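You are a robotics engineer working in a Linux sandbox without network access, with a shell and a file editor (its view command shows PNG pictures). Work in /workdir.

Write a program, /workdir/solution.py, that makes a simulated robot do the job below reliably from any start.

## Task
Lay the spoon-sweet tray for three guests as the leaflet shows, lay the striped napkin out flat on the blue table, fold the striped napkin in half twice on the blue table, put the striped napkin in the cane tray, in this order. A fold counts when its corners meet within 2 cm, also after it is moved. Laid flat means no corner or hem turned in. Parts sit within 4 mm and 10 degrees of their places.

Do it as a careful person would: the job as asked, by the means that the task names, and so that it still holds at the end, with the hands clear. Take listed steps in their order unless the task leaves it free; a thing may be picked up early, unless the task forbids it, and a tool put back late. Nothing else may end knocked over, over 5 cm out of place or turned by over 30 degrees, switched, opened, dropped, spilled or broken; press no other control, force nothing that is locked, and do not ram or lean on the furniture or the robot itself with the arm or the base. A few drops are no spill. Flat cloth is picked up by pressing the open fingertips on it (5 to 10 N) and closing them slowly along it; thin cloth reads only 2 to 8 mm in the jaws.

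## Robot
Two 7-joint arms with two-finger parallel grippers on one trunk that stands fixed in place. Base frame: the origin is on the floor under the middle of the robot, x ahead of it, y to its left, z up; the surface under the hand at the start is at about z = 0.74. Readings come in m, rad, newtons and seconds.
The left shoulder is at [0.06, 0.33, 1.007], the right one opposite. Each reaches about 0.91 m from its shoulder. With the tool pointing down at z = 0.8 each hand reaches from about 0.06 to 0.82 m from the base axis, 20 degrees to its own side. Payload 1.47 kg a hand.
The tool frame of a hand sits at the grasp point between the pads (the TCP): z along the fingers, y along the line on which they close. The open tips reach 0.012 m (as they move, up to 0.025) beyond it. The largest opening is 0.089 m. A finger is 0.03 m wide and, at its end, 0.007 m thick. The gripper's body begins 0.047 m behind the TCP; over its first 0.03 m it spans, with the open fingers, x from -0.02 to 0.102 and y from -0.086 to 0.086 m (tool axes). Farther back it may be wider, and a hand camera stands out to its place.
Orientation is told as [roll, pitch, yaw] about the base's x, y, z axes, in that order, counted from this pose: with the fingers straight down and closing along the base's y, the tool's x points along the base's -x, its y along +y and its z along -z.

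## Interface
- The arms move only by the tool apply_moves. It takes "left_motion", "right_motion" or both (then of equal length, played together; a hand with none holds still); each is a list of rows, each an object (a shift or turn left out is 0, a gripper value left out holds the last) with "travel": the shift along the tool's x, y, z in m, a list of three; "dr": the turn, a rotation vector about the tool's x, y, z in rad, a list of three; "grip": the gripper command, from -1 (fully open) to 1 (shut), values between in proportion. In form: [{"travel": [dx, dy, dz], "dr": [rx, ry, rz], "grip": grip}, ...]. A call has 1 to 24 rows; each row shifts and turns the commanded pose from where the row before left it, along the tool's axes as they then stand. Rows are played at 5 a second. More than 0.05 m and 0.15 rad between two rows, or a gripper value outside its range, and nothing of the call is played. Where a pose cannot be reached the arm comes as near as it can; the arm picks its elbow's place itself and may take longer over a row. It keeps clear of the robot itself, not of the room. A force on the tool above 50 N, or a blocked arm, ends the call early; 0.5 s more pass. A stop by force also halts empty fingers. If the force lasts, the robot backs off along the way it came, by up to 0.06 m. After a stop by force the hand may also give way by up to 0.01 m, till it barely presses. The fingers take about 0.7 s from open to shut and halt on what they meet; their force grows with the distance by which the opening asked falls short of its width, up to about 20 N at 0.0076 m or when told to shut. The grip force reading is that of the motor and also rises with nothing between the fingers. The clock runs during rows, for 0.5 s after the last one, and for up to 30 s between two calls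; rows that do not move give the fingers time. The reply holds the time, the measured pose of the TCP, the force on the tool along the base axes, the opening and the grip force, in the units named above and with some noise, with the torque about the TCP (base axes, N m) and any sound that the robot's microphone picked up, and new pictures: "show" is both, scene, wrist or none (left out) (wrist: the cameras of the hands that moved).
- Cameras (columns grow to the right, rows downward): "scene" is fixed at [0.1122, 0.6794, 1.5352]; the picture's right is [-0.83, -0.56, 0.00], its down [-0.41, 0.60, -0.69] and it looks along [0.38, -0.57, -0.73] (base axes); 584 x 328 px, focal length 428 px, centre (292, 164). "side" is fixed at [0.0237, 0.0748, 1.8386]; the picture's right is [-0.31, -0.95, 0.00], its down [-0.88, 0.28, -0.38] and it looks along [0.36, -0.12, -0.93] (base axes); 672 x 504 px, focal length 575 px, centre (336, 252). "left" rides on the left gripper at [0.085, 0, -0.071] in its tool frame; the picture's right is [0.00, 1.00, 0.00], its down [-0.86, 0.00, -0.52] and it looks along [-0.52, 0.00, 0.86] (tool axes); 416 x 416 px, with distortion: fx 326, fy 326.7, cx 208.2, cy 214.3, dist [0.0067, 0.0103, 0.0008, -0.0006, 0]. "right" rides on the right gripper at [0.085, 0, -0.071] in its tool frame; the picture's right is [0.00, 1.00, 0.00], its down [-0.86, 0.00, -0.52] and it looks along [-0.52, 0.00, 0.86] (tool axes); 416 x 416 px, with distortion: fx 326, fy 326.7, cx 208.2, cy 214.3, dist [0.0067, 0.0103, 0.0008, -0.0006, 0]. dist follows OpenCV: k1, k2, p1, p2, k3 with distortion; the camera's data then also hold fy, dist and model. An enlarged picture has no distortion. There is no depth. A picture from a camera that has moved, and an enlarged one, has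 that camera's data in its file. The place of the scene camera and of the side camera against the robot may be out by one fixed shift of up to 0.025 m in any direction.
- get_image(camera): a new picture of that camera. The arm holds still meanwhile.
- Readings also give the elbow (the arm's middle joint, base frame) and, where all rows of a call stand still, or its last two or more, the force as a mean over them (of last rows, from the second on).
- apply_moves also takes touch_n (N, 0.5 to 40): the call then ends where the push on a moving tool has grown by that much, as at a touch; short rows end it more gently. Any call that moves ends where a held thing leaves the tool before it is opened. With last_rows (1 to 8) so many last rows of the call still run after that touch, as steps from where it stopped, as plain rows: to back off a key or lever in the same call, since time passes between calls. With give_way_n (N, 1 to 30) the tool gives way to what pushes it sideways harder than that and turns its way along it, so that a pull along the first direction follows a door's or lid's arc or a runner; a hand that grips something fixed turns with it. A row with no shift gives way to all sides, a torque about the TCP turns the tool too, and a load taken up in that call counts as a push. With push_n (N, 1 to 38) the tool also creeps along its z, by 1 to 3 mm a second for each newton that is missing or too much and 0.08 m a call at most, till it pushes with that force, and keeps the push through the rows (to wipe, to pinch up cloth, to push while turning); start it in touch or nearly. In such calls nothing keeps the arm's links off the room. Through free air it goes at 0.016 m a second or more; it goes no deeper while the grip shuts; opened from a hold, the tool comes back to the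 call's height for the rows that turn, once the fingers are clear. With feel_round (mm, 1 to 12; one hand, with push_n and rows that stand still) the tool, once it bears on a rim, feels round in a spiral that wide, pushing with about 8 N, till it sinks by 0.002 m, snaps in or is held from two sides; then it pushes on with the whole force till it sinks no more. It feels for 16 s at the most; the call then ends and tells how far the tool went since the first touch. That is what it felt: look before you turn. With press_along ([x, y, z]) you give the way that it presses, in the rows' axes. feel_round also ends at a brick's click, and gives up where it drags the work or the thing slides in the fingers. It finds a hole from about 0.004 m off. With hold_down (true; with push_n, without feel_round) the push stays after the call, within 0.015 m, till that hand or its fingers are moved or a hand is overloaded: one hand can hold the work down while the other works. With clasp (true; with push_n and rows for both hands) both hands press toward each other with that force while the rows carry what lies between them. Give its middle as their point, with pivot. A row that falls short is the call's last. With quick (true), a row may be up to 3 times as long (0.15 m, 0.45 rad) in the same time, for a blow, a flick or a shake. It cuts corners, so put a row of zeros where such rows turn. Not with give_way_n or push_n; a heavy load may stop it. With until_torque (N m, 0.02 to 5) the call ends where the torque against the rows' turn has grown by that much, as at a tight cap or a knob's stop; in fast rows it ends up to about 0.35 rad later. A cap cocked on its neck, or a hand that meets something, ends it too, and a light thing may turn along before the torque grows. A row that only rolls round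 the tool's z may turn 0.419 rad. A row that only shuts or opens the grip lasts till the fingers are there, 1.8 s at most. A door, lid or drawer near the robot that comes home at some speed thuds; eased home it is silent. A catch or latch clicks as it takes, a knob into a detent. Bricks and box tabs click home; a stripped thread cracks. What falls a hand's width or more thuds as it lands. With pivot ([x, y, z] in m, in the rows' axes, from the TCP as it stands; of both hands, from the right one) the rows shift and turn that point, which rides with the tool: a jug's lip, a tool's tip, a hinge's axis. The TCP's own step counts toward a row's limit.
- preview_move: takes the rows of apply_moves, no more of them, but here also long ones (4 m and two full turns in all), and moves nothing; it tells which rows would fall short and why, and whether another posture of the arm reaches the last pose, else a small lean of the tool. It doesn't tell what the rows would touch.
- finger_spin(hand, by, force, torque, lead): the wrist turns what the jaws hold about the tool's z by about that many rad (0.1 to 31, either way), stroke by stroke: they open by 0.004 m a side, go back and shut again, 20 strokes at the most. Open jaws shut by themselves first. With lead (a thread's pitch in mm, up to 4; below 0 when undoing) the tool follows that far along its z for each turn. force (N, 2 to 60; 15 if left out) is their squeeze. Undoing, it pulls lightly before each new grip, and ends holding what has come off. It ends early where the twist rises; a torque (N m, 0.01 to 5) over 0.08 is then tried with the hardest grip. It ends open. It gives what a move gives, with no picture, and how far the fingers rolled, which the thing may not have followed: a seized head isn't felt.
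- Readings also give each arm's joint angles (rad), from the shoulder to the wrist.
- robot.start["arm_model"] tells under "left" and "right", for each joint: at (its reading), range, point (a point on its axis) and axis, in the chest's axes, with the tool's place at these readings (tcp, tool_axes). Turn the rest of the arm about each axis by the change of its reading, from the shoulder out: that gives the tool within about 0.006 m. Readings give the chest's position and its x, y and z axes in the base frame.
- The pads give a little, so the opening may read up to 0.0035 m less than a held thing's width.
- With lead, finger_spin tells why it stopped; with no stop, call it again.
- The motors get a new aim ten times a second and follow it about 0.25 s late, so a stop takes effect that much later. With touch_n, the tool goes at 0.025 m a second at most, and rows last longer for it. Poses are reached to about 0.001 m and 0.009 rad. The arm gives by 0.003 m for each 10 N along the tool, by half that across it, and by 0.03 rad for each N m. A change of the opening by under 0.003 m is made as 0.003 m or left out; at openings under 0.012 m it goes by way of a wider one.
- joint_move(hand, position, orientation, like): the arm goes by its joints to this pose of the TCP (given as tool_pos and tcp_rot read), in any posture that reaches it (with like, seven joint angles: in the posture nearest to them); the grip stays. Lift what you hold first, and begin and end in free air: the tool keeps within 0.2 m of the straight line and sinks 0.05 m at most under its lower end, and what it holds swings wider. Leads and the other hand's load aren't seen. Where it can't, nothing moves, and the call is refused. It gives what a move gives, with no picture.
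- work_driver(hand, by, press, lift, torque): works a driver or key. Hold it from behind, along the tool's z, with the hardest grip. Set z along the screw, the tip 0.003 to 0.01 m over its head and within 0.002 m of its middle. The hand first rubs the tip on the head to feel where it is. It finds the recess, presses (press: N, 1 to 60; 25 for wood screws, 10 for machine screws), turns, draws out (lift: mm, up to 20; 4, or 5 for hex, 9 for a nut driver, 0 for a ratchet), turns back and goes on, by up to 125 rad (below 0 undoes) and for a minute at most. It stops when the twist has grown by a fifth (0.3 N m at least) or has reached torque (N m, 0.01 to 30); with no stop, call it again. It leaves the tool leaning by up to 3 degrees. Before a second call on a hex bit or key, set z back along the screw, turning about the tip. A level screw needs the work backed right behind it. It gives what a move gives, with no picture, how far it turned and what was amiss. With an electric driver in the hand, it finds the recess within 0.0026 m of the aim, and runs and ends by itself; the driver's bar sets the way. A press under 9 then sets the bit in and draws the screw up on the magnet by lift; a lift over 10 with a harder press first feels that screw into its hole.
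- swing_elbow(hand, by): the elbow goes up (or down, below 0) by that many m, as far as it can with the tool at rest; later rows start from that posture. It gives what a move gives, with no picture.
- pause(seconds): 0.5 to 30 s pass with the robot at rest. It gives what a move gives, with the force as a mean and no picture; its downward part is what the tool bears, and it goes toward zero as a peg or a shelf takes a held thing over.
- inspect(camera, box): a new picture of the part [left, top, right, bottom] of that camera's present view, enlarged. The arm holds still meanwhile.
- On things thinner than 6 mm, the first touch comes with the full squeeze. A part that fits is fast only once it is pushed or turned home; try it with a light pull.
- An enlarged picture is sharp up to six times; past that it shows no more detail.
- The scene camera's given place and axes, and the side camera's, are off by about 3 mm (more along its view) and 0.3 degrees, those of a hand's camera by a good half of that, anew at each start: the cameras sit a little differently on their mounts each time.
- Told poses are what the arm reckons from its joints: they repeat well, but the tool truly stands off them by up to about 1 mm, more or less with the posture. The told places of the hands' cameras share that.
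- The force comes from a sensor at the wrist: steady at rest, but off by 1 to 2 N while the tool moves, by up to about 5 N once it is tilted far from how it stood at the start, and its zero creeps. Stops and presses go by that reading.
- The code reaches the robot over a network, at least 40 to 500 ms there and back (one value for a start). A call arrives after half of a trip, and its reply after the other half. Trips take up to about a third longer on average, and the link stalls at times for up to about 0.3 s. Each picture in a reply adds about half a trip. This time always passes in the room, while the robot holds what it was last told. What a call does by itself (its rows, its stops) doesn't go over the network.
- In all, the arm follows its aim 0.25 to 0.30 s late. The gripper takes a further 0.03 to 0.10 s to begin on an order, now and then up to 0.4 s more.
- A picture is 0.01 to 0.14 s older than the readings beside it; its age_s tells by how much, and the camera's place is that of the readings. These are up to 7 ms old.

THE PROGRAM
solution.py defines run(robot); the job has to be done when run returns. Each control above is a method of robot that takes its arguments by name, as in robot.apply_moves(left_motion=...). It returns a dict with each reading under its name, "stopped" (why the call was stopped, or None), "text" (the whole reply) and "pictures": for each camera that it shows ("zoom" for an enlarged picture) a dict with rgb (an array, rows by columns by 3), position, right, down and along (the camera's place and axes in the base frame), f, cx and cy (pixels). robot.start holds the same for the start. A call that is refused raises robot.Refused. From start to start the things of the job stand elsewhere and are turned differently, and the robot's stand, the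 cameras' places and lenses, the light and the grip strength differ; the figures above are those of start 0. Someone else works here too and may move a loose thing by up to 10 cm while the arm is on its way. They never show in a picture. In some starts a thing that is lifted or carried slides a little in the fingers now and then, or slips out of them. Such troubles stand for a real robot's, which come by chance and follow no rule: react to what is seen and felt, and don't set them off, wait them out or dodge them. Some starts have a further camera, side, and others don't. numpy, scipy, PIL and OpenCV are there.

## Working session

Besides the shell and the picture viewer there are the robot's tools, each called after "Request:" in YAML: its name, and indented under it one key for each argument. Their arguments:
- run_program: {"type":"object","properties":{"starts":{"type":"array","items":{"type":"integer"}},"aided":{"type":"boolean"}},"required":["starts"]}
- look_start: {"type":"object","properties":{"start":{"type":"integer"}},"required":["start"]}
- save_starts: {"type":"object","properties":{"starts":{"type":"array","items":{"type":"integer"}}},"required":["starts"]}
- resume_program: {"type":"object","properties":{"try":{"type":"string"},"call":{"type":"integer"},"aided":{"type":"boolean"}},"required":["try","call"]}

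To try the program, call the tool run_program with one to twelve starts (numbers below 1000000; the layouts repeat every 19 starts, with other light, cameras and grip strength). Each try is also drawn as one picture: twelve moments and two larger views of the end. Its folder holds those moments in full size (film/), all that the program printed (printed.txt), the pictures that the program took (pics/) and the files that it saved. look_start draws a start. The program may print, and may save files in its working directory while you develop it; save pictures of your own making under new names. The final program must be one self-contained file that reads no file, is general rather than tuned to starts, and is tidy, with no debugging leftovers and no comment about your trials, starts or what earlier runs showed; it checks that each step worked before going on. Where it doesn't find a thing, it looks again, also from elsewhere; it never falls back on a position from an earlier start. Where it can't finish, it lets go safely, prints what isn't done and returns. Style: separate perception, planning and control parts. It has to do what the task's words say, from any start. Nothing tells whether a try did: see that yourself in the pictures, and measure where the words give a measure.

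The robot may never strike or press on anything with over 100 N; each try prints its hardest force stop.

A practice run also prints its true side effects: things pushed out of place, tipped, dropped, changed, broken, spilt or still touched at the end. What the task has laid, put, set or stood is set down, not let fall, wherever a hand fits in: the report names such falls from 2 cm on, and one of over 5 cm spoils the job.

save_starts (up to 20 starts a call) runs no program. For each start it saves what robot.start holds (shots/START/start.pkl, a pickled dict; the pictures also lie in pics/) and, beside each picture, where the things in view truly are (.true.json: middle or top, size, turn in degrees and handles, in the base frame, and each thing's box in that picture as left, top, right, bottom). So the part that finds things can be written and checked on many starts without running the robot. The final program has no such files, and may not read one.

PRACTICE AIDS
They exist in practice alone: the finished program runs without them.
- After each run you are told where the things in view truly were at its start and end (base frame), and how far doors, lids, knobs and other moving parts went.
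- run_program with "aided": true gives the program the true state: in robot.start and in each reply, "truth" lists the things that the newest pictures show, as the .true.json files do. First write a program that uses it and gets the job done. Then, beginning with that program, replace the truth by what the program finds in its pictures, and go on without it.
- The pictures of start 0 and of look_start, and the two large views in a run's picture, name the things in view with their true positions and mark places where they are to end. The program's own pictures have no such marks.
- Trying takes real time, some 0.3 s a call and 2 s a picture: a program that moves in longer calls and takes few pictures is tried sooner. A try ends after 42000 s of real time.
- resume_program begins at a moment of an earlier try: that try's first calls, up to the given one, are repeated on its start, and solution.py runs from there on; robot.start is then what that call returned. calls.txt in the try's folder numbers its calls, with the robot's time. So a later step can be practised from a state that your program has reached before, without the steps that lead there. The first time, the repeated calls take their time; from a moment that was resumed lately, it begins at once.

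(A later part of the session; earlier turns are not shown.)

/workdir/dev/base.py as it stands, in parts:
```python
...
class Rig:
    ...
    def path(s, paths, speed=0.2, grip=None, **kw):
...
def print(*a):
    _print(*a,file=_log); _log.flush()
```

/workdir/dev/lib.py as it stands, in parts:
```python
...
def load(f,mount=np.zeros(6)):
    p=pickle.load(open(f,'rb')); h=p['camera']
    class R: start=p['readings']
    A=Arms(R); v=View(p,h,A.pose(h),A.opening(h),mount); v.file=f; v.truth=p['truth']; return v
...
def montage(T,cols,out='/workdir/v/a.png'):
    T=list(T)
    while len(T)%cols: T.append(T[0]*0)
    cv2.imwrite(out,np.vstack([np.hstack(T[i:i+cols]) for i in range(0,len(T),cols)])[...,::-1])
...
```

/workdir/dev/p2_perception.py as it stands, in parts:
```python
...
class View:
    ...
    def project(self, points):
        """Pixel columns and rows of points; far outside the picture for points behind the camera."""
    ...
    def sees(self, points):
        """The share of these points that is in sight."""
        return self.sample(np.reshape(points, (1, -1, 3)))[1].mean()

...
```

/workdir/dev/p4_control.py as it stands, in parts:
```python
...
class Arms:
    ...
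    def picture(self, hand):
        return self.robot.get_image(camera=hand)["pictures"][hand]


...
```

```bash
cd /workdir; cat dev/p2_perception.py
```

```text
# ======================================================================================
# Perception
# ======================================================================================

BRIGHTNESS = np.array([1.0, 1.0, 1.0]) / 3
WARMTH = np.array([1.0, 0.0, -1.0])
TABLE_TINT = np.array([-0.27, 0.0, 0.03])


class View:
    """A hand camera's picture in log colours, with the table's colour as zero.
    `tint` stands in for that colour where the picture shows too little of the table."""

    def __init__(self, picture, hand, tool, opening, mount, tint=TABLE_TINT):
        self.picture, self.hand, self.tool = picture, hand, tool
        self.remount(mount)
        rgb = np.log(picture["rgb"].astype(np.float32) + 8)
        self.clear = np.ones(rgb.shape[:2], np.uint8)
        for side in (-1, 1):
            self.hide(tool.p + finger_corners(opening, side) @ tool.R.T)
        teal = rgb[..., 1] - rgb[..., 0]
        blue = (teal > 0.08) & (rgb[..., 2] - rgb[..., 0] > -0.08) & (self.clear > 0)
        if blue.sum() > 2000:
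            table = np.median(rgb[blue & (teal > np.percentile(teal[blue], 75) - 0.08)], 0)
        else:
            table = np.median(rgb[..., 1]) + tint
        self.colour, self.tint = (rgb - table).astype(np.float32), table - table[1]

    def remount(self, mount):
        """Corrects the told camera place by a shift and a turn in the camera's own axes."""
        told = np.array([self.picture[axis] for axis in ("right", "down", "along")]).T
        self.eye = np.array(self.picture["position"]) + told @ mount[:3]
        self.axes = told @ rotation(mount[3:])

    def project(self, points):
        """Pixel columns and rows of points; far outside the picture for points behind the camera."""
        p = self.picture
        local = (np.asarray(points, float) - self.eye) @ self.axes
        depth = np.maximum(local[..., 2], 1e-3)
        x, y = local[..., 0] / depth, local[..., 1] / depth
        k1, k2, p1, p2, _ = p.get("dist", np.zeros(5))
        r2 = np.minimum(x * x + y * y, 1.5)
        gain = 1 + k1 * r2 + k2 * r2 * r2
        x, y = x * gain + 2 * p1 * x * y + p2 * (r2 + 2 * x * x), y * gain + p1 * (r2 + 2 * y * y) + 2 * p2 * x * y
        uv = np.stack([p["cx"] + p["f"] * x, p["cy"] + p.get("fy", p["f"]) * y], -1) - 0.5
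        return np.where(local[..., 2:] > 1e-3, np.clip(uv, -5000, 5000), -5000)

    def hide(self, corners):
        """Marks the part of the picture that a body with these corners covers."""
        corners = corners[(corners - self.eye) @ self.axes[:, 2] > 0.01]
        if len(corners) > 2:
            cv2.fillConvexPoly(self.clear, cv2.convexHull(self.project(corners).round().astype(np.int32)), 0)

    def without(self, things):
        """The same view with all that these things cover hidden."""
        view = copy.copy(self)
        view.clear = self.clear.copy()
        for thing in things:
            view.hide(thing.corners(0.002))
        return view

    def sees(self, points):
        """The share of these points that is in sight."""
        return self.sample(np.reshape(points, (1, -1, 3)))[1].mean()

    def sample(self, points):
        """Colours at a two-dimensional array of points, and where they are in sight."""
        uv = self.project(points).astype(np.float32)
        colour = cv2.remap(self.colour, uv, None, cv2.INTER_LINEAR, borderMode=cv2.BORDER_REPLICATE)
        return colour, cv2.remap(self.clear, uv, None, cv2.INTER_NEAREST) > 0


def finger_corners(opening, side):
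    tip = tip_length(opening)
    return np.array([[x, side * (opening / 2 + y), tip - z] for x in (-0.017, 0.017)
                     for y, z in ((-0.001, -0.002), (0.009, -0.002), (-0.001, 0.045), (0.03, 0.045))])


@dataclass
class Edge:
    """A level edge of a thing, in the thing's frame. `contrast` weighs the colours so that they rise outward.
    An edge that tops a `wall` is sharp only where that wall faces away from the camera."""
    points: np.ndarray
    normals: np.ndarray
    contrast: np.ndarray
    height: float
    wall: bool = False


def rings(circles, contrast, height, count=32):
    normals = heading(np.arange(count) * 2 * np.pi / count).T
    return Edge(np.vstack([np.array([x, y]) + r * normals for x, y, r in circles]),
                np.tile(normals, (len(circles), 1)), np.array(contrast), height)


def frames(centres, half, contrast, height, spacing, wall=False):
    points, normals = [], []
    for centre, axis, side in itertools.product(centres, (0, 1), (-1, 1)):
        normal = side * np.eye(2)[axis]
        count = max(2, round(2 * half[1 - axis] / spacing))
        for along in np.linspace(-1, 1, count + 2)[1:-1] * half[1 - axis]:
            points.append(np.array(centre) + normal * half[axis] + np.eye(2)[1 - axis] * along)
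            normals.append(normal)
    return Edge(np.array(points), np.array(normals), np.array(contrast), height, wall)


@dataclass
class Kind:
    """What one kind of thing looks like, and the room it takes: a box with rounded corners."""
    name: str
    half: tuple
    radius: float
    height: float
    warmth: tuple = (0.0, 0.0)
    least_match: float = 0.5
    period: float = 0.0
    edges: list = field(default_factory=list)


@dataclass(eq=False)
class Thing:
    kind: Kind
    xy: np.ndarray
    yaw: float = 0.0
    lift: float = 0.0
    score: float = 0.0

    def outward(self, points):
        """Points of the thing's frame in the base frame."""
        return self.xy + np.asarray(points) @ turn2(self.yaw).T

    def inward(self, points):
        return (np.asarray(points)[..., :2] - self.xy) @ turn2(self.yaw)

    def gap(self, points):
        """Level distance of points from the thing; below zero inside it."""
        over = np.abs(self.inward(points)) - self.kind.half
        return np.linalg.norm(np.maximum(over, 0), axis=-1) + np.minimum(over.max(-1), 0) - self.kind.radius

    def corners(self, margin=0.0):
        around = heading(np.arange(0.5, 12) * np.pi / 6).T
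        outline = self.outward(np.sign(around) * self.kind.half + around * (self.kind.radius + margin))
        return np.vstack([lifted(outline, self.lift + h) for h in (0.0, self.kind.height + margin)])


CORK_TOP, POCKET_FLOOR, RACK_TOP = 0.016, 0.008, 0.042
POCKETS = {"jar": [(0.1, 0.0359)],
           "glass": [(x, 0.0359) for x in (0.025, -0.04, -0.105)],
           "dish": [(x, -0.0341) for x in (0.025, -0.04, -0.105)]}
POCKET_RADIUS = {"jar": 0.0258, "glass": 0.0211, "dish": 0.0191}
SLOTS = [(-0.024, 0.0), (0.0, 0.0), (0.024, 0.0)]
RACK_AT = np.array([0.0991, -0.0357])
LIGHTER, COOLER = np.array([0.5, 0.5, 0.0]), np.array([-0.7, 0.0, 0.7])

TRAY = Kind("serving tray", (0.145, 0.075), 0.0, 0.022, (0.5, 3.0), 0.3, 2 * np.pi,
            [rings([(*xy, POCKET_RADIUS[name]) for name in POCKETS for xy in POCKETS[name]], LIGHTER, CORK_TOP, count=20),
             frames([(0, 0)], (0.1446, 0.0747), (-0.4, 0.0, 1.0), 0.0208, 0.008, wall=True),
             frames([RACK_AT], (0.0357, 0.0107), (0.0, -1.0, 0.15), RACK_TOP - 0.0004, 0.004),
             frames(RACK_AT + SLOTS, (0.0051, 0.0025), LIGHTER, RACK_TOP, 0.003)])
JAR = Kind("jar", (0, 0), 0.0245, 0.068, (0.7, 3.0), 0.3, 0.0, [rings([(0, 0, 0.0225)], (-0.9, 0.0, 0.1), 0.0675)])
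GLASS = Kind("glass", (0, 0), 0.024, 0.075, (-0.25, 0.4), 0.2, 0.0,
             [rings([(0, 0, 0.0218)], -LIGHTER, 0.075), rings([(0, 0, 0.0239)], LIGHTER, 0.075)])
DISH = Kind("dish", (0, 0), 0.029, 0.032, (0.22, 0.95), 0.4, 0.0, [rings([(0, 0, 0.0263)], (-0.9, -0.3, 0.5), 0.0313)])
BLOCK = Kind("fork block", (0.042, 0.022), 0.0, 0.034, (0.6, 3.0), 0.35, np.pi,
             [frames([(0, 0)], (0.042, 0.022), COOLER, 0.0074, 0.003)])
BASKET = Kind("cane tray", (0.095, 0.095), 0.0, 0.022, (0.35, 3.0), 0.5, np.pi / 2,
              [frames([(0, 0)], (0.095, 0.095), COOLER, 0.022, 0.008, wall=True)])
LEAFLET = Kind("leaflet", (0.1, 0.21), 0.0, 0.0, (0.25, 3.0), 0.25, 2 * np.pi,
               [Edge(np.array([(-0.1, y) for y in np.linspace(-0.205, 0.205, 60)]), np.tile((-1.0, 0.0), (60, 1)),
                     np.array([-0.2, -0.4, -0.4]), 0.002)])
RACK = Kind("rack", (0.036, 0.0105), 0.0, RACK_TOP, period=np.pi,
            edges=[frames([(0, 0)], (0.0357, 0.0107), (0.0, -1.0, 0.15), RACK_TOP - 0.0004, 0.004),
                   frames(SLOTS, (0.0051, 0.0025), LIGHTER, RACK_TOP, 0.003)])
POCKET = {name: Kind("pocket", (0, 0), radius, CORK_TOP, edges=[rings([(0, 0, radius)], LIGHTER, CORK_TOP)])
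          for name, radius in POCKET_RADIUS.items()}
FORK = Kind("fork", (0.0, 0.004), 0.0055, 0.104)
FORK_FOOT_IN_BLOCK, FORK_FOOT_IN_RACK = 0.008, 0.016
PART_COUNTS = ((JAR, 1), (DISH, 3), (GLASS, 3))


class Grid:
    """Square cells over a part of the table; rows run along x."""

    def __init__(self, low, high, cell):
        self.low, self.cell = np.array(low, float), cell
        self.shape = tuple(np.ceil((np.array(high) - low) / cell).astype(int))
        self.xy = self.low + np.moveaxis(np.indices(self.shape), 0, -1) * cell

    @staticmethod
    def around(xy, reach, cell):
        return Grid(np.array(xy) - reach, np.array(xy) + reach, cell)

    def read(self, layer, points):
        index = np.clip(np.round((np.asarray(points)[..., :2] - self.low) / self.cell).astype(int), 0, np.array(self.shape) - 1)
        return layer[index[..., 0], index[..., 1]]


def edge_field(views, grid, edge):
    """The direction of an edge's colour step at each cell, as the mean over the views that see the cell."""
    total, count = np.zeros(grid.shape + (2,), np.float32), np.zeros(grid.shape, np.float32)
    for view in views:
        colour, seen = view.sample(lifted(grid.xy, edge.height))
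        shade = (colour @ edge.contrast).astype(np.float32)
        step = np.stack([cv2.Sobel(shade, -1, 0, 1), cv2.Sobel(shade, -1, 1, 0)], -1) / 4
        seen = cv2.erode(seen.astype(np.uint8), None)
        total += step * (seen / np.sqrt((step ** 2).sum(-1) + 0.12 ** 2))[..., None]
        count += seen
    return total / np.maximum(count, 1)[..., None]


def colour_field(views, grid, height, test):
    """At each cell, the share of the views seeing it in which its colour passes a test."""
    total, count = np.zeros(grid.shape, np.float32), np.zeros(grid.shape, np.float32)
    for view in views:
        colour, seen = view.sample(lifted(grid.xy, height))
        total += seen * test(colour)
        count += seen
    return total / np.maximum(count, 1)


def gather(layer, offsets, weights, cell):
    """At each cell, the weighted mean of a layer at these offsets from it."""
    cells = np.round(offsets / cell).astype(int)
    middle = np.abs(cells).max()
    kernel = np.zeros((2 * middle + 1,) * 2, np.float32)
    np.add.at(kernel, tuple(cells.T + middle), weights / len(cells))
    return cv2.filter2D(layer, -1, kernel, borderType=cv2.BORDER_CONSTANT)


def find(views, kind, grid, table, count=1, yaws=None, taken=()):
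    """The places on the table, best first, where a kind's edges and colour match and no `taken` thing stands."""
    edges = kind.edges[:2]
    if yaws is None:
        yaws = np.arange(0, max(kind.period, 1e-6), 1.5 * grid.cell / (np.hypot(*kind.half) + kind.radius))
    fields = [edge_field(views, grid, edge) for edge in edges]
    top = colour_field(views, grid, kind.height, lambda c: (c @ WARMTH > kind.warmth[0]) & (c @ WARMTH < kind.warmth[1]))
    spots = np.mgrid[-1:1:7j, -1:1:7j].reshape(2, -1).T * (0.7 * np.array(kind.half) + 0.55 * kind.radius)
    best, best_yaw = np.zeros(grid.shape), np.zeros(grid.shape)
    for yaw in yaws:
        turn = turn2(yaw)
        score = sum(gather(steps[..., axis], edge.points @ turn.T, edge.normals @ turn[axis], grid.cell)
                    for edge, steps in zip(edges, fields) for axis in (0, 1)) / len(edges)
        score *= gather(top, spots @ turn.T, 1.0, grid.cell)
        best_yaw[score > best] = yaw
        best = np.maximum(best, score)
    best[table.gap(grid.xy) > 0.005] = 0
    found = []
    while len(found) < count:
        for thing in (*taken, *found[-1:]):
            best[thing.gap(grid.xy) < 0.7 * (min(kind.half) + kind.radius)] = 0
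        cell = np.unravel_index(best.argmax(), grid.shape)
        if best[cell] < kind.least_match:
            break
        found.append(fit(views, Thing(kind, grid.xy[cell], best_yaw[cell])))
        found[-1].match = best[cell]
    return found


def sight_edges(view, thing, reach):
    """Looks for the thing's edges within reach of where they should be.
    Gives the model's points, normals and heights, the rays on which they were found, and how many are in sight."""
    offsets = np.linspace(-reach, reach, 33)
    pixel = dist(view.eye, lifted(thing.xy, thing.lift + thing.kind.height)) / view.picture["f"]
    blur = max(0.6 * pixel / (offsets[1] - offsets[0]), 0.7)
    columns, in_sight = [], 0
    for edge in thing.kind.edges:
        points, normals = thing.outward(edge.points), edge.normals @ turn2(thing.yaw).T
        line = lifted(points[:, None] + offsets[:, None] * normals[:, None], thing.lift + edge.height)
        colour, seen = view.sample(line)
        seen = seen.all(1) & ~(edge.wall & (((view.eye[:2] - points) * normals).sum(1) > 0))
        step = ndimage.gaussian_filter1d(colour @ edge.contrast, blur, axis=1, order=1, mode="nearest")
        peak, rows = step.argmax(1), np.arange(len(points))
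        good = seen & (peak > 0) & (peak < len(offsets) - 1) & (step[rows, peak] * blur > 0.015)
        rays = (line[rows, peak] - view.eye) @ view.axes
        columns.append([a[good] for a in (edge.points, edge.normals, np.full(len(points), edge.height), rays)])
        in_sight += seen.sum()
    return [np.concatenate(parts) for parts in zip(*columns)], in_sight


def misfit(view, sighting, thing):
    """How far the sighted edges lie outside the thing's, in pixels."""
    points, normals, heights, rays = sighting
    rays = rays @ view.axes.T
    rays = rays * ((TABLE_Z + thing.lift + heights - view.eye[2]) / rays[:, 2])[:, None]
    off = ((thing.inward(view.eye + rays) - points) * normals).sum(1)
    return off * view.picture["f"] / np.linalg.norm(rays, axis=1)


FREE, UNTURNED = (20, 20, 2), (300, 300, 1000)
MOUNT_TRUST = (400, 400, 400, 200, 200, 200)


def fit(views, guess, reaches=(0.006, 0.003, 0.002), trust=FREE, mount=None):
    """Moves a thing onto its edges in the views; its score is the share of the edge points in sight that agree.
    `trust` weighs the guess's x, y and yaw. With `mount`, the camera's correction is fitted too, in place."""
    def placed(x):
        return Thing(guess.kind, guess.xy + x[:2], guess.yaw + x[2] * (guess.kind.period > 0), guess.lift)

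    def residuals(x):
        if mount is not None:
            mount[:] = x[3:]
            for view in views:
                view.remount(mount)
        return np.concatenate([misfit(view, s, placed(x)) for view, (s, _) in zip(views, sightings)] + [x * prior])

    x = np.concatenate([np.zeros(3), [] if mount is None else mount])
    prior = np.array(trust + MOUNT_TRUST)[:len(x)]
    for reach in reaches:
        sightings = [sight_edges(view, placed(x), reach) for view in views]
        x = optimize.least_squares(residuals, x, loss="cauchy", f_scale=max(0.6, 200 * reach), x_scale=1 / prior).x
    thing = placed(x)
    agreeing = (np.abs(residuals(x)[:-len(x)]) < 1.5).sum()
    thing.score = agreeing / max(sum(n for _, n in sightings), min(40, 0.4 * sum(len(e.points) for e in guess.kind.edges)))
    return thing


def box_round(points):
    """The smallest rectangle round points of the table."""
    centre, size, angle = cv2.minAreaRect(points.astype(np.float32))
    return Thing(Kind("box", np.array(size) / 2, 0.0, 0.0), np.array(centre), np.radians(angle))


def is_table(colour):
    return (np.abs(colour @ WARMTH) < 0.22) & (np.abs(colour @ [-0.5, 1.0, -0.5]) < 0.12)


def find_table(views, grid):
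    """The table top, as the box around the largest patch of its colour."""
    blue = ndimage.binary_opening(colour_field(views, grid, 0.0, is_table) > 0.7, iterations=3)
    labels, _ = ndimage.label(blue)
    return box_round(grid.xy[labels == np.argmax(np.bincount(labels[blue]))])


class Scene:
    """What is known about the things on the table."""
    AREA = (0.12, -0.74), (1.0, 0.82)

    def __init__(self):
        self.table = self.tray = self.block = self.basket = self.leaflet = self.napkin = None
        self.loose, self.seated = [], []
        self.forks_in_block, self.forks_in_rack = list(SLOTS), []

    def seat(self, kind, place):
        return Thing(kind, self.tray.outward(place), self.tray.yaw, POCKET_FLOOR)

    def rack(self):
        return Thing(RACK, self.tray.outward(RACK_AT), self.tray.yaw)

    def block_fork(self, slot):
        return Thing(FORK, self.block.outward(slot), self.block.yaw, FORK_FOOT_IN_BLOCK)

    def rack_fork(self, slot):
        return Thing(FORK, self.tray.outward(RACK_AT + slot), self.tray.yaw, FORK_FOOT_IN_RACK)

    def standing(self):
        """The things that stand on the table itself."""
        return [thing for thing in (self.tray, self.basket, self.leaflet, self.block, *self.loose) if thing]

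    def upright(self):
        """The parts that can hide something of the tray or the fork block."""
        return (self.loose + [self.seat(*seat) for seat in self.seated]
                + [self.block_fork(slot) for slot in self.forks_in_block if self.block]
                + [self.rack_fork(slot) for slot in self.forks_in_rack])

    def solids(self):
        """All that a hand has to keep clear of."""
        solids = self.upright() + [thing for thing in (self.tray, self.block, self.basket) if thing]
        if self.tray:
            solids.append(self.rack())
        if self.leaflet:
            solids += [Thing(Kind("leaflet", (0.1 - 0.015 * step, 0.215), 0.0, 0.046 * (step + 1)),
                             self.leaflet.outward((0.015 * step, 0)), self.leaflet.yaw) for step in range(6)]
        return solids

    def survey(self, views):
        """Finds all things anew in views from high up. Tells whether nothing is missing."""
        def best(kind, cell, count=1, yaws=None):
            return find(views, kind, Grid(*self.AREA, cell), self.table, count, yaws, self.standing())

        self.table = find_table(views, Grid(*self.AREA, 0.004))
        known, self.loose = (self.tray, self.basket, self.leaflet, self.block), []
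        self.tray = self.block = self.basket = self.leaflet = None
        near = None if known[0] is None else known[0].yaw + np.arange(-1, 1, 0.03)
        self.tray = (best(TRAY, 0.003, yaws=near) or known[:1])[0]
        self.basket = (best(BASKET, 0.003) or known[1:2])[0]
        self.leaflet = (best(LEAFLET, 0.004, yaws=np.arange(-0.8, 0.8, 0.025)) or known[2:3])[0]
        near = None if known[3] is None else known[3].yaw + np.arange(-1.5, 1.5, 0.06)
        self.block = (best(BLOCK, 0.002, yaws=near) or known[3:])[0]
        for kind, count in PART_COUNTS:
            self.loose += best(kind, 0.0015, count - sum(seat[0] is kind for seat in self.seated))
        cloth = Cloth(views, Grid(*self.AREA, 0.002), self)
        self.napkin = cloth.centre if cloth.found else self.napkin
        return all((self.tray, self.basket, self.block, cloth.found)) and len(self.loose) + len(self.seated) == 7

    def refresh(self, view, thing, held=(), least_shift=0.0):
        """Brings a thing up to date from a close view, also if it was moved. Tells whether it was found.
        From a view that is too poor for fine work, shifts under `least_shift` are not believed."""
        views = [view.without([other for other in (*self.upright(), *held) if other is not thing])]
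        found = fit(views, thing, (0.009, 0.004, 0.002))
        if found.score < 0.7:
            yaws = thing.yaw + np.arange(-0.8, 0.8, 0.03) if thing.kind.period else None
            grid = Grid.around(thing.xy, 0.15 + np.hypot(*thing.kind.half), 0.003 if thing.kind.half[0] > 0.05 else 0.0015)
            others = [other for other in self.standing() if other is not thing]
            found = max([found, *find(views, thing.kind, grid, self.table, 1, yaws, others)], key=lambda t: t.score)
        note('   refresh', thing.kind.name, found.xy, found.xy - thing.xy, found.yaw - thing.yaw, found.score)
        if found.score >= 0.5 and dist(found.xy, thing.xy) >= least_shift:
            thing.xy, thing.yaw = found.xy, found.yaw
        return found.score >= 0.5

    def align_tray(self, view, landmark, held):
        """Shifts the tray by what a view shows of one of its pockets or its rack. Tells whether that was seen."""
        found = fit([view.without([*self.upright(), held])], landmark, (0.006, 0.003, 0.0015), UNTURNED)
        note('   align', (found.xy - landmark.xy) * 1000, found.score)
        if found.score >= 0.65:
            self.tray.xy = self.tray.xy + found.xy - landmark.xy
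        return found.score >= 0.65
```

```bash
cd /workdir; OMP_NUM_THREADS=1 python3 dev/t5.py 7 270 '031_start161:view' '031_start170:view'; grep "^EDGE" runs/031_start171/log.txt | sed -n 3,8p; grep -A12 "^SNAP view 369" runs/031_start171/log.txt | cut -c1-220
```

```text
0.1988387107849121
EDGE Tip(0.559 -0.135 t0.6 l0.32) Tip(0.358 -0.157 t1.7 l0.26) 0.5479 -0.0461
EDGE Tip(0.358 -0.157 t1.7 l0.26) Tip(0.559 -0.135 t0.6 l0.32) 0.5479 -0.0338
EDGE Tip(0.358 -0.157 t1.7 l0.26) Tip(0.446 -0.280 t0.5 l0.16) 0.4363 -0.0241
EDGE Tip(0.559 -0.135 t0.6 l0.32) Tip(0.579 -0.258 t1.2 l0.06) 0.2901 -0.0455
EDGE Tip(0.528 -0.113 t0.8 l0.20) Tip(0.579 -0.258 t1.2 l0.06) 0.0266 -0.0224
EDGE Tip(0.446 -0.280 t0.5 l0.16) Tip(0.579 -0.258 t1.2 l0.06) -0.2032 -0.0675
SNAP view 369 share 0.41 mis [217, 86, 178] T 0.4 [134, 271, 181, 230, 335, 114] z [6 1 1 2]
EDGE Tip(0.479 -0.247 t0.8 l0.87) Tip(0.462 -0.425 t1.2 l0.63) 1.6999 0.0101
  #370 t669/863 travel<pinch_up<spread R P(0.4364 -0.4176 h0.1293 y1.48 l0.00,0.00) F[0.0,-0.2,-0.3] w0.0384 g0
  #371 t674/866 travel<pinch_up<spread L P(0.4550 -0.2487 h0.0859 y1.48 l0.00,0.00) F[0.3,0.2,0.1] w0.0384 g0
  #372 t675/867 travel<pinch_up<spread L P(0.4549 -0.2483 h0.0761 y1.48 l0.00,-0.00) F[0.1,0.0,0.4] w0.0384 g0
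  #373 pic right look<pinch_up<spread [[0.268,-0.153,0.746],[0.402,-0.161,0.741],[0.463,-0.425,0.741],[0.479,-0.245,0.742]] 0.4
  #374 t677/869 pinch_up<spread<fold_and_stow L P(0.4542 -0.2477 h0.0422 y1.48 l0.00,-0.00) F[0.1,0.3,0.7] w0.0384 g0 R P(0.4354 -0.4184 h0.0416 y1.48 l0.00,0.00) F[0.3,-0.2,0.0] w0.0384 g0
  #375 t679/874 work_jaws<pinch_up<spread L P(0.4539 -0.2476 h0.0260 y1.48 l-0.00,-0.00) F[0.3,-0.2,1.0] w0.0384 g0 touch
  #376 t681/878 work_jaws<pinch_up<spread R P(0.4371 -0.4180 h0.0271 y1.48 l0.00,0.00) F[0.1,-0.2,1.1] w0.0384 g0 touch
  #377 t684/887 work_jaws<pinch_up<spread L P(0.4371 -0.2474 h0.0258 y1.48 l0.00,-0.01) F[1.8,0.2,5.9] w0.0000 g23 R P(0.4186 -0.4160 h0.0272 y1.48 l0.00,0.00) F[1.2,0.2,4.2] w0.0000 g22
PINCH {'right': 0.0, 'left': 0.0} 0.0101
  #378 t685/891 work_jaws<smooth_out<pinch_up L P(0.4354 -0.2469 h0.0261 y1.48 l0.00,-0.01) F[0.4,0.0,1.0] w0.0000 g22 touch
  #379 t686/896 work_jaws<smooth_out<pinch_up R P(0.4190 -0.4160 h0.0276 y1.48 l-0.00,0.00) F[0.1,-0.3,0.9] w0.0000 g23 touch
```

View /workdir/v/a.png

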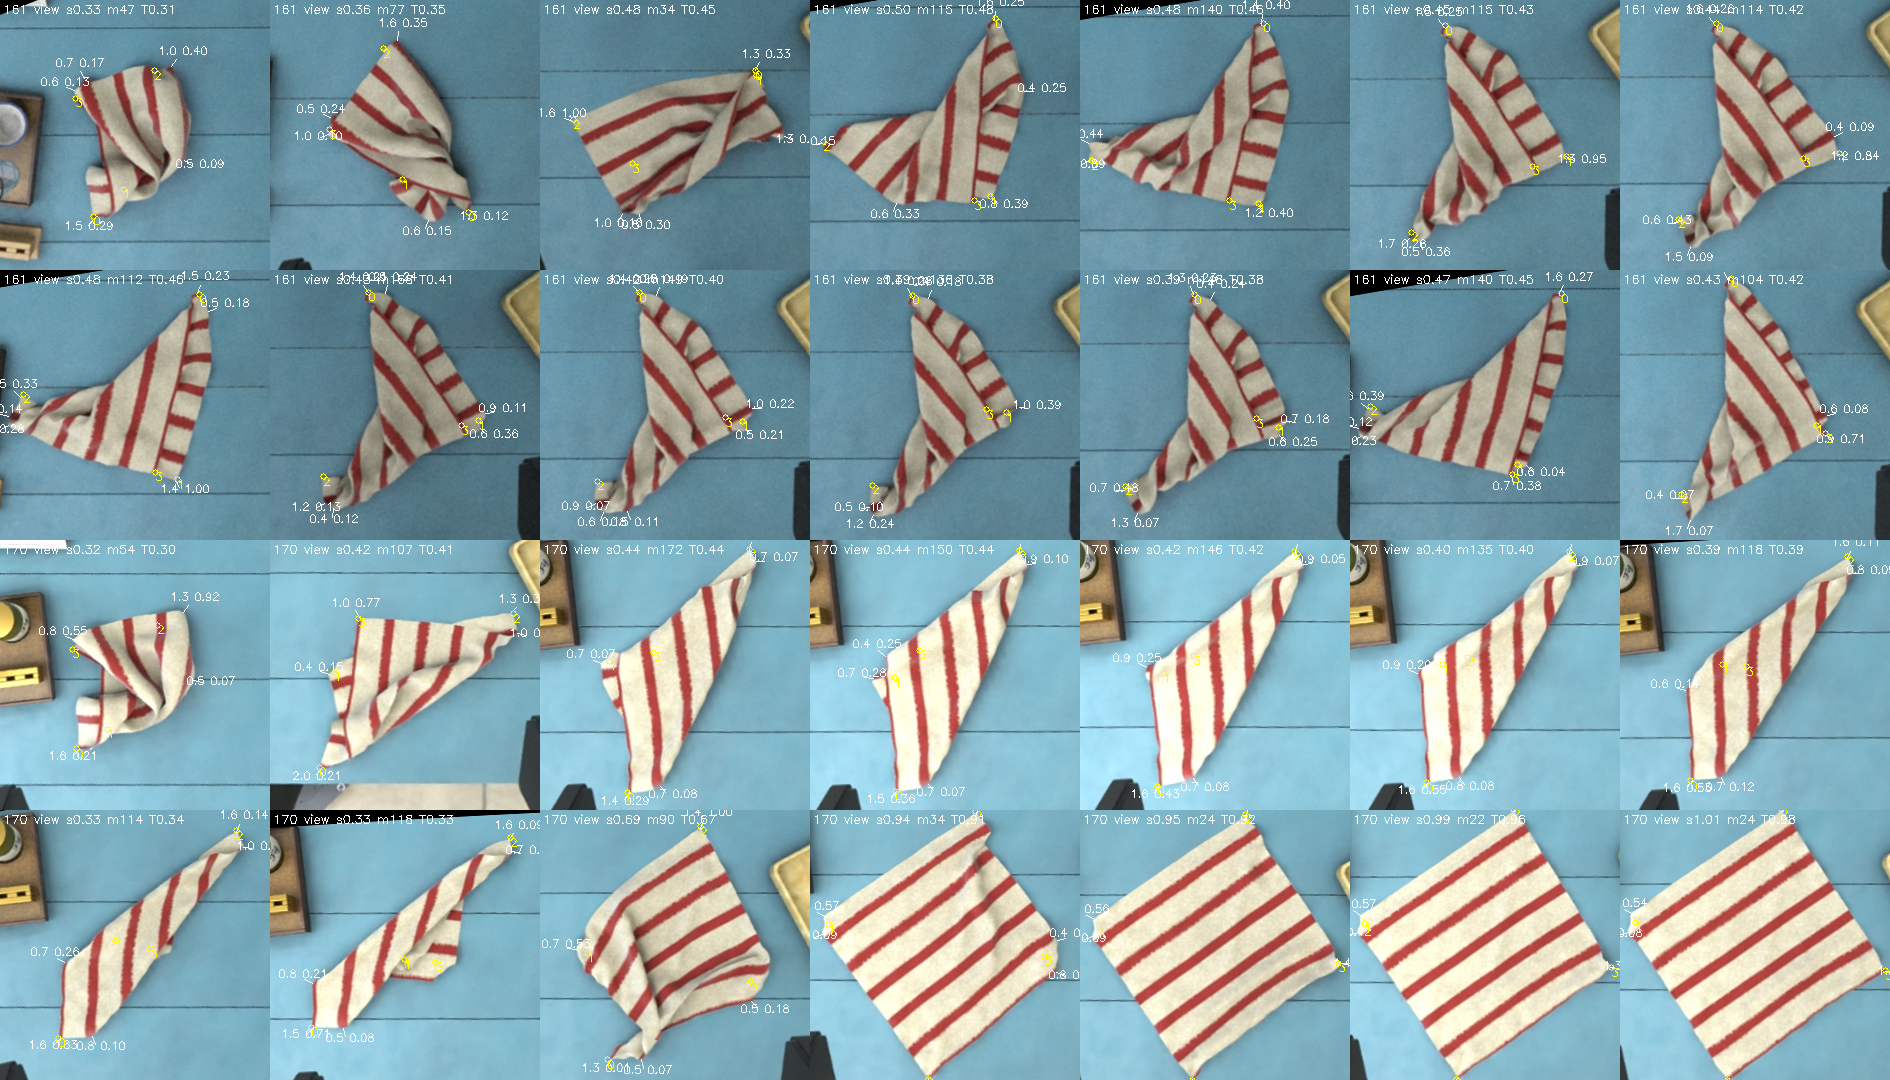

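```bash
cd /workdir; cat > /tmp/a.py <<'E'
import pickle,glob,numpy as np
np.set_printoptions(precision=0,suppress=True,linewidth=200)
def C(d,n):
    p=pickle.load(open(f'/workdir/runs/{d}/c{n:03d}.pkl','rb')); return np.array([t for t in p['truth'] if t['name']=='striped napkin'][0]['own_corners'])
for d,ns in (('022_start3',(1,7,16,25,30)),('023_start3',(1,10,19,28,33))):
    c0=C(d,ns[0]); L,R=(c0[2]+c0[3])/2,(c0[0]+c0[1])/2; u=(L-R)/np.linalg.norm(L-R); f=np.array([u[1],-u[0],0]); m=(L+R)/2
    for n in ns: c=C(d,n)-m; print(d,n,'along',1000*c@u,'across',1000*c@f)
# signed fold mismatch
import re
for d in sorted(glob.glob('/workdir/runs/031*')+glob.glob('/workdir/runs/026*')):
    Ls=[l for l in open(d+'/log.txt') if l.startswith(('SNAP view','FOLD','PINCH'))]
    for i,l in enumerate(Ls):
        if l.startswith('FOLD') and i+2<len(Ls) and Ls[i+2].startswith('SNAP'):
            a=[list(map(float,re.findall(r'-?\d+\.\d+',s))) for s in re.findall(r'Line\((.*?)\)',l)]
            first,last=a; dd=d.split('/')[-1]
            c0,c1=C(dd,int(Ls[i-1].split()[2]))[:,:2],C(dd,int(Ls[i+2].split()[2]))[:,:2]
            h=lambda y:np.array([np.cos(y),np.sin(y)])
            s0=(c0-first[:2])@h(first[2]); l0=(c0-first[:2])@h(first[2]+np.pi/2)
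            way=-np.sign(last[5]) if last[5] else 0
            top=s0*way>0
            s1=(c1-last[:2])@h(last[2])*-(way or 1); l1=(c1-last[:2])@h(last[2]+np.pi/2)
            o=np.lexsort((l0,top))
            print(dd[-3:],'sp%.2f t%.1f'%(first[3],last[5]),Ls[i+1].strip()[6:-6],'lead' ,top[o]*1,'before',1000*abs(s0[o]),1000*l0[o],'after',1000*s1[o],1000*l1[o])
E
python3 /tmp/a.py
```

```text
022_start3 1 along [-140. -135.  142.  133.] across [-1.  1.  1. -1.]
022_start3 7 along [-113.  -97.   98.   97.] across [21. 25. 29. 23.]
022_start3 16 along [-116.  -88.  101.   99.] across [10. 13. 29. 26.]
022_start3 25 along [-146. -134.   82.   83.] across [ 5. 10. 25. 23.]
022_start3 30 along [-146. -134.  104.  106.] across [ 5. 10. 30. 28.]
023_start3 1 along [-140. -135.  142.  133.] across [-1.  1.  1. -1.]
023_start3 10 along [-113.  -94.   96.  111.] across [18. 25. 29. 14.]
023_start3 19 along [-111.  -84.  112.  126.] across [14. 13. 26.  9.]
023_start3 28 along [-123. -109.   82.   92.] across [17. 20. 26. 14.]
023_start3 33 along [-121. -107.  108.  121.] across [18. 20. 28. 15.]
151 sp0.26 t0.7 {'right': 0.0019, 'left': 0.0019}  lead [0 0 1 1] before [139. 138. 133. 134.] [-131.  137. -141.  137.] after [130. 154. 127. 143.] [-143.  131. -144.  132.]
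151 sp0.13 t0.0 {'right': 0.0015, 'left': 0.0043}  lead [0 0 0 0] before [138. 137. 139. 138.] [56. 67. 67. 70.] after [-122. -111. -127. -124.] [42. 56. 62. 64.]
153 sp0.26 t0.7 {'right': 0.0071, 'left': 0.002}  lead [0 0 1 1] before [129. 135. 127. 138.] [-134.  137. -133.  139.] after [105.  61. 109.  66.] [-135.   89. -129.   84.]
154 sp0.26 t0.7 {'right': 0.002, 'left': 0.002}  lead [0 0 1 1] before [136. 131. 134. 125.] [-136.  136. -139.  129.] after [121. 106. 119.  80.] [-133.  129. -138.   94.]
154 sp0.12 t0.0 {'right': 0.0017, 'left': 0.0063}  lead [0 0 0 0] before [ 92. 127. 141. 135.] [32. 58. 67. 70.] after [-91. -93. -92. -99.] [64. 69. 82. 81.]
157 sp0.25 t0.7 {'right': 0.002, 'left': 0.002} lead [0 0 1 1] before [137. 136. 136. 132.] [-134.  129. -131.  139.] after [135. 146. 135. 145.] [-137.  127. -137.  136.]
157 sp0.13 t-0.5 {'right': 0.0025, 'left': 0.0035}  lead [0 0 1 1] before [136. 127. 137. 137.] [68. 69. 71. 71.] after [127. 120. 120. 117.] [67. 68. 70. 70.]
160 sp0.26 t0.5 {'right': 0.002, 'left': 0.002}  lead [0 0 1 1] before [139. 135. 136. 136.] [-140.  134. -139.  136.] after [119. 126.  95. 127.] [-140.  132. -123.  139.]
160 sp0.13 t-0.5 {'right': 0.0025, 'left': 0.002}  lead [0 0 1 1] before [134. 141. 122. 138.] [63. 64. 45. 69.] after [122. 162.  97. 118.] [56. 20. 19. 68.]
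163 sp0.26 t-0.5 {'right': 0.002, 'left': 0.002}  lead [0 0 1 1] before [133. 135. 138. 138.] [-134.  138. -140.  129.] after [123. 123. 123. 117.] [-130.  140. -137.  136.]
163 sp0.13 t-0.3 {'right': 0.002, 'left': 0.0024}  lead [0 0 1 1] before [136. 132. 135. 142.] [-68. -62. -65. -65.] after [128. 152. 120. 127.] [-63. -21. -51. -43.]
164 sp0.26 t0.5 {'right': 0.0021, 'left': 0.0021}  lead [0 0 1 1] before [138. 136. 138. 135.] [-135.  136. -132.  141.] after [125. 120. 121. 120.] [-137.  134. -137.  136.]
164 sp0.13 t-0.5 {'right': 0.0021, 'left': 0.0025}  lead [0 0 1 1] before [135. 134. 139. 136.] [-69. -65. -69. -69.] after [124. 141. 109. 117.] [-46. -19.  -1. -58.]
165 sp0.25 t-0.5 {'right': 0.002, 'left': 0.002}  lead [0 0 1 1] before [133. 134. 133. 137.] [-138.  137. -128.  136.] after [120. 116. 118. 114.] [-133.  138. -127.  141.]
166 sp0.25 t0.5 {'right': 0.0043, 'left': 0.002}  lead [0 0 1 1] before [133. 136. 134. 136.] [-135.  128. -134.  146.] after [118. 121.  93.  97.] [-136.  131. -133.  146.]
167 sp0.26 t-0.5 {'right': 0.002, 'left': 0.002}  lead [0 0 1 1] before [133. 132. 136. 134.] [-142.  125. -133.  141.] after [122. 117. 111. 117.] [-137.  131. -134.  142.]
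167 sp0.12 t0.3 {'right': 0.0032, 'left': 0.002}  lead [0 0 1 1] before [142. 139. 126. 137.] [-68. -57. -63. -63.] after [120. 120.  90. 117.] [-72. -53. -68. -61.]
```

```bash
cd /workdir; grep -n "fingers met" -B9 -m1 runs/031_start163/log.txt | cut -c1-260; grep -n "^survey" runs/031_start16[578]/log.txt | cut -c1-100 | head -0; for s in 165 167 168 170; do grep " pic .*survey" runs/031_start$s/log.txt | awk '{printf "%s ", $1}' | cut -c1-300; echo; done; python3 - <<'E'
import pickle,glob
for s,n in ((165,105),(167,75),(168,76),(170,297)):
    seen={}
    for f in sorted(glob.glob(f'/workdir/runs/031_start{s}/c*.pkl')):
        k=int(f[-7:-4])
        if n-8<k<n+30:
            for t in pickle.load(open(f,'rb'))['truth'] or []:
                if 'centre' in t and t['name'] in('guest glass','fig sweet jar','sweet fork') and t['centre'][2] not in (0.778,0.786,0.774,0.782,0.8,0.808): seen[t['name']]=t
    print(s,seen)
E
```

```text
322-  #250 pic right look<hover_over<pick
323-   refresh dish [0.2219 0.3199] [-0.0014  0.0017] 0.0 0.9688
324-  #251 t508/503 pick<seat_part<persist R P(0.2222 0.3204 h0.0700 y4.45 l-0.00,-0.00) F[-0.2,0.2,0.4] w0.0720 g0 right hand out of reach, appro..n: row 2 (row 2: the arm would meet the other arm; short by 0.011 m and 0.0 rad)
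325-  #252 t509/503 settle<pick<seat_part R P(0.2222 0.3204 h0.0704 y4.45 l-0.00,-0.00) F[-0.1,0.1,0.1] w0.0720 g0 right hand out of reach, appro..n: row 1 (row 1: the arm would meet the other arm; short by 0.011 m and 0.0 rad)
326-  #253 t510/504 settle<pick<seat_part R P(0.2222 0.3204 h0.0704 y4.45 l-0.00,-0.00) F[-0.2,0.2,0.0] w0.0720 g0 right hand out of reach, appro..n: row 1 (row 1: the arm would meet the other arm; short by 0.011 m and 0.0 rad)
327-  #254 t511/505 settle<pick<seat_part R P(0.2222 0.3204 h0.0704 y4.45 l-0.00,-0.00) F[-0.1,0.1,-0.1] w0.0720 g0 right hand out of reach, appro..n: row 1 (row 1: the arm would meet the other arm; short by 0.011 m and 0.0 rad)
328-  #255 t512/506 settle<pick<seat_part R P(0.2222 0.3204 h0.0704 y4.45 l-0.00,-0.00) F[-0.1,0.1,0.0] w0.0720 g0 right hand out of reach, appro..n: row 1 (row 1: the arm would meet the other arm; short by 0.011 m and 0.0 rad)
329-  #256 t514/506 pick<seat_part<persist R P(0.2222 0.3204 h0.0704 y4.45 l-0.00,-0.00) F[0.0,0.1,0.1] w0.0720 g0 right hand out of reach, appro..n: row 1 (row 1: the arm would meet the other arm; short by 0.031 m and 0.0 rad)
330-  #257 t515/507 pick<seat_part<persist R P(0.2209 0.3192 h0.1338 y4.45 l0.00,0.00) F[0.3,0.1,-0.3] w0.0720 g0
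331:SETBACK the fingers met something
#5 #7 #9 #11 #13 #15 #19 #21 #23 #25 #103 #105 #107 #109 #111 #113 #116 #118 #120 #122 #125 #127 #129 #131 #133 #135 #139 #141 #143 #145 #290 #292 #294 #296 #298 #300 #303 #305 #307 #309 #312 #314 #316 #318 #320 #322 #325 #327 #329 #331 #348 #350 #352 #354 #356 #358 #361 #363 #365 #367 #370 #372 #37

#6 #8 #10 #12 #14 #16 #20 #22 #24 #26 #30 #32 #34 #36 #38 #40 #43 #45 #47 #49 #72 #74 #76 #78 #80 #82 #85 #87 #89 #91 #94 #96 #98 #100 #102 #104 #108 #110 #112 #114 #120 #122 #124 #126 #128 #130 #133 #135 #137 #139 #142 #144 #146 #148 #150 #152 #156 #158 #160 #162 #168 #170 #172 #174 #176 #178 #181 

#6 #8 #10 #12 #14 #16 #20 #22 #24 #26 #75 #77 #79 #81 #83 #85 #88 #90 #92 #94 #98 #100 #102 #104 #106 #108 #112 #114 #116 #118 #176 #178 #180 #182 #184 #186 #189 #191 #193 #195 #198 #200 #202 #204 #206 #208 #212 #214 #216 #218 #224 #226 #228 #230 #232 #234 #237 #239 #241 #243 #246 #248 #250 #252 #25

#5 #7 #9 #11 #13 #15 #19 #21 #23 #25 #307 #309 #311 #313 #315 #317 #321 #323 #325 #327 

165 {'guest glass': {'name': 'guest glass', 'centre': [0.414, 0.275, 0.761], 'size': [0.048, 0.046, 0.075], 'yaw': -49.0, 'tilt': 88, 'foot_top_z': [0.73, 0.793]}}
167 {'fig sweet jar': {'name': 'fig sweet jar', 'centre': [0.641, 0.256, 0.764], 'size': [0.049, 0.049, 0.068], 'yaw': 21.0, 'tilt': 91, 'foot_top_z': [0.733, 0.796]}}
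168 {'guest glass': {'name': 'guest glass', 'centre': [0.549, 0.27, 0.777], 'size': [0.048, 0.046, 0.075], 'yaw': 178.0, 'tilt': 87, 'foot_top_z': [0.745, 0.809]}}
170 {'sweet fork': {'name': 'sweet fork', 'centre': [0.493, 0.035, 0.745], 'size': [0.011, 0.011, 0.104], 'yaw': -88.0, 'tilt': 89, 'foot_top_z': [0.739, 0.751]}}
```

```bash
cd /workdir; cat > /tmp/b.py <<'E'
import sys; sys.path.insert(0,'/workdir/dev')
from lib import *
T=[]
for d,rng,pt in (('031_start165',(348,368),(0.414,0.275,0.761)),('031_start165',(348,368),(0.611,0.281,0.761)),('031_start167',(72,92),(0.641,0.256,0.764)),('031_start168',(176,195),(0.549,0.27,0.777)),('031_start170',(307,328),(0.493,0.035,0.745))):
    c=[]
    for f in sorted(glob.glob(f'/workdir/runs/{d}/c*.pkl')):
        if rng[0]<=int(f[-7:-4])<=rng[1]:
            v=load(f); u=v.project(np.array(pt))
            if v.sees(np.array(pt))>0.5 and 50<u[0]<366 and 50<u[1]<366: c.append((v,u))
    for v,u in c[:3]+[c[0]]*(3-len(c)):
        x,y=u.astype(int); T.append(cv2.resize(v.picture['rgb'][y-50:y+50,x-50:x+50],(300,300),interpolation=cv2.INTER_CUBIC))
T=[T[3*i+j] for j in range(3) for i in range(5)]
montage(T,5)
E
OMP_NUM_THREADS=1 python3 /tmp/b.py
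```

```text
(no output)
```

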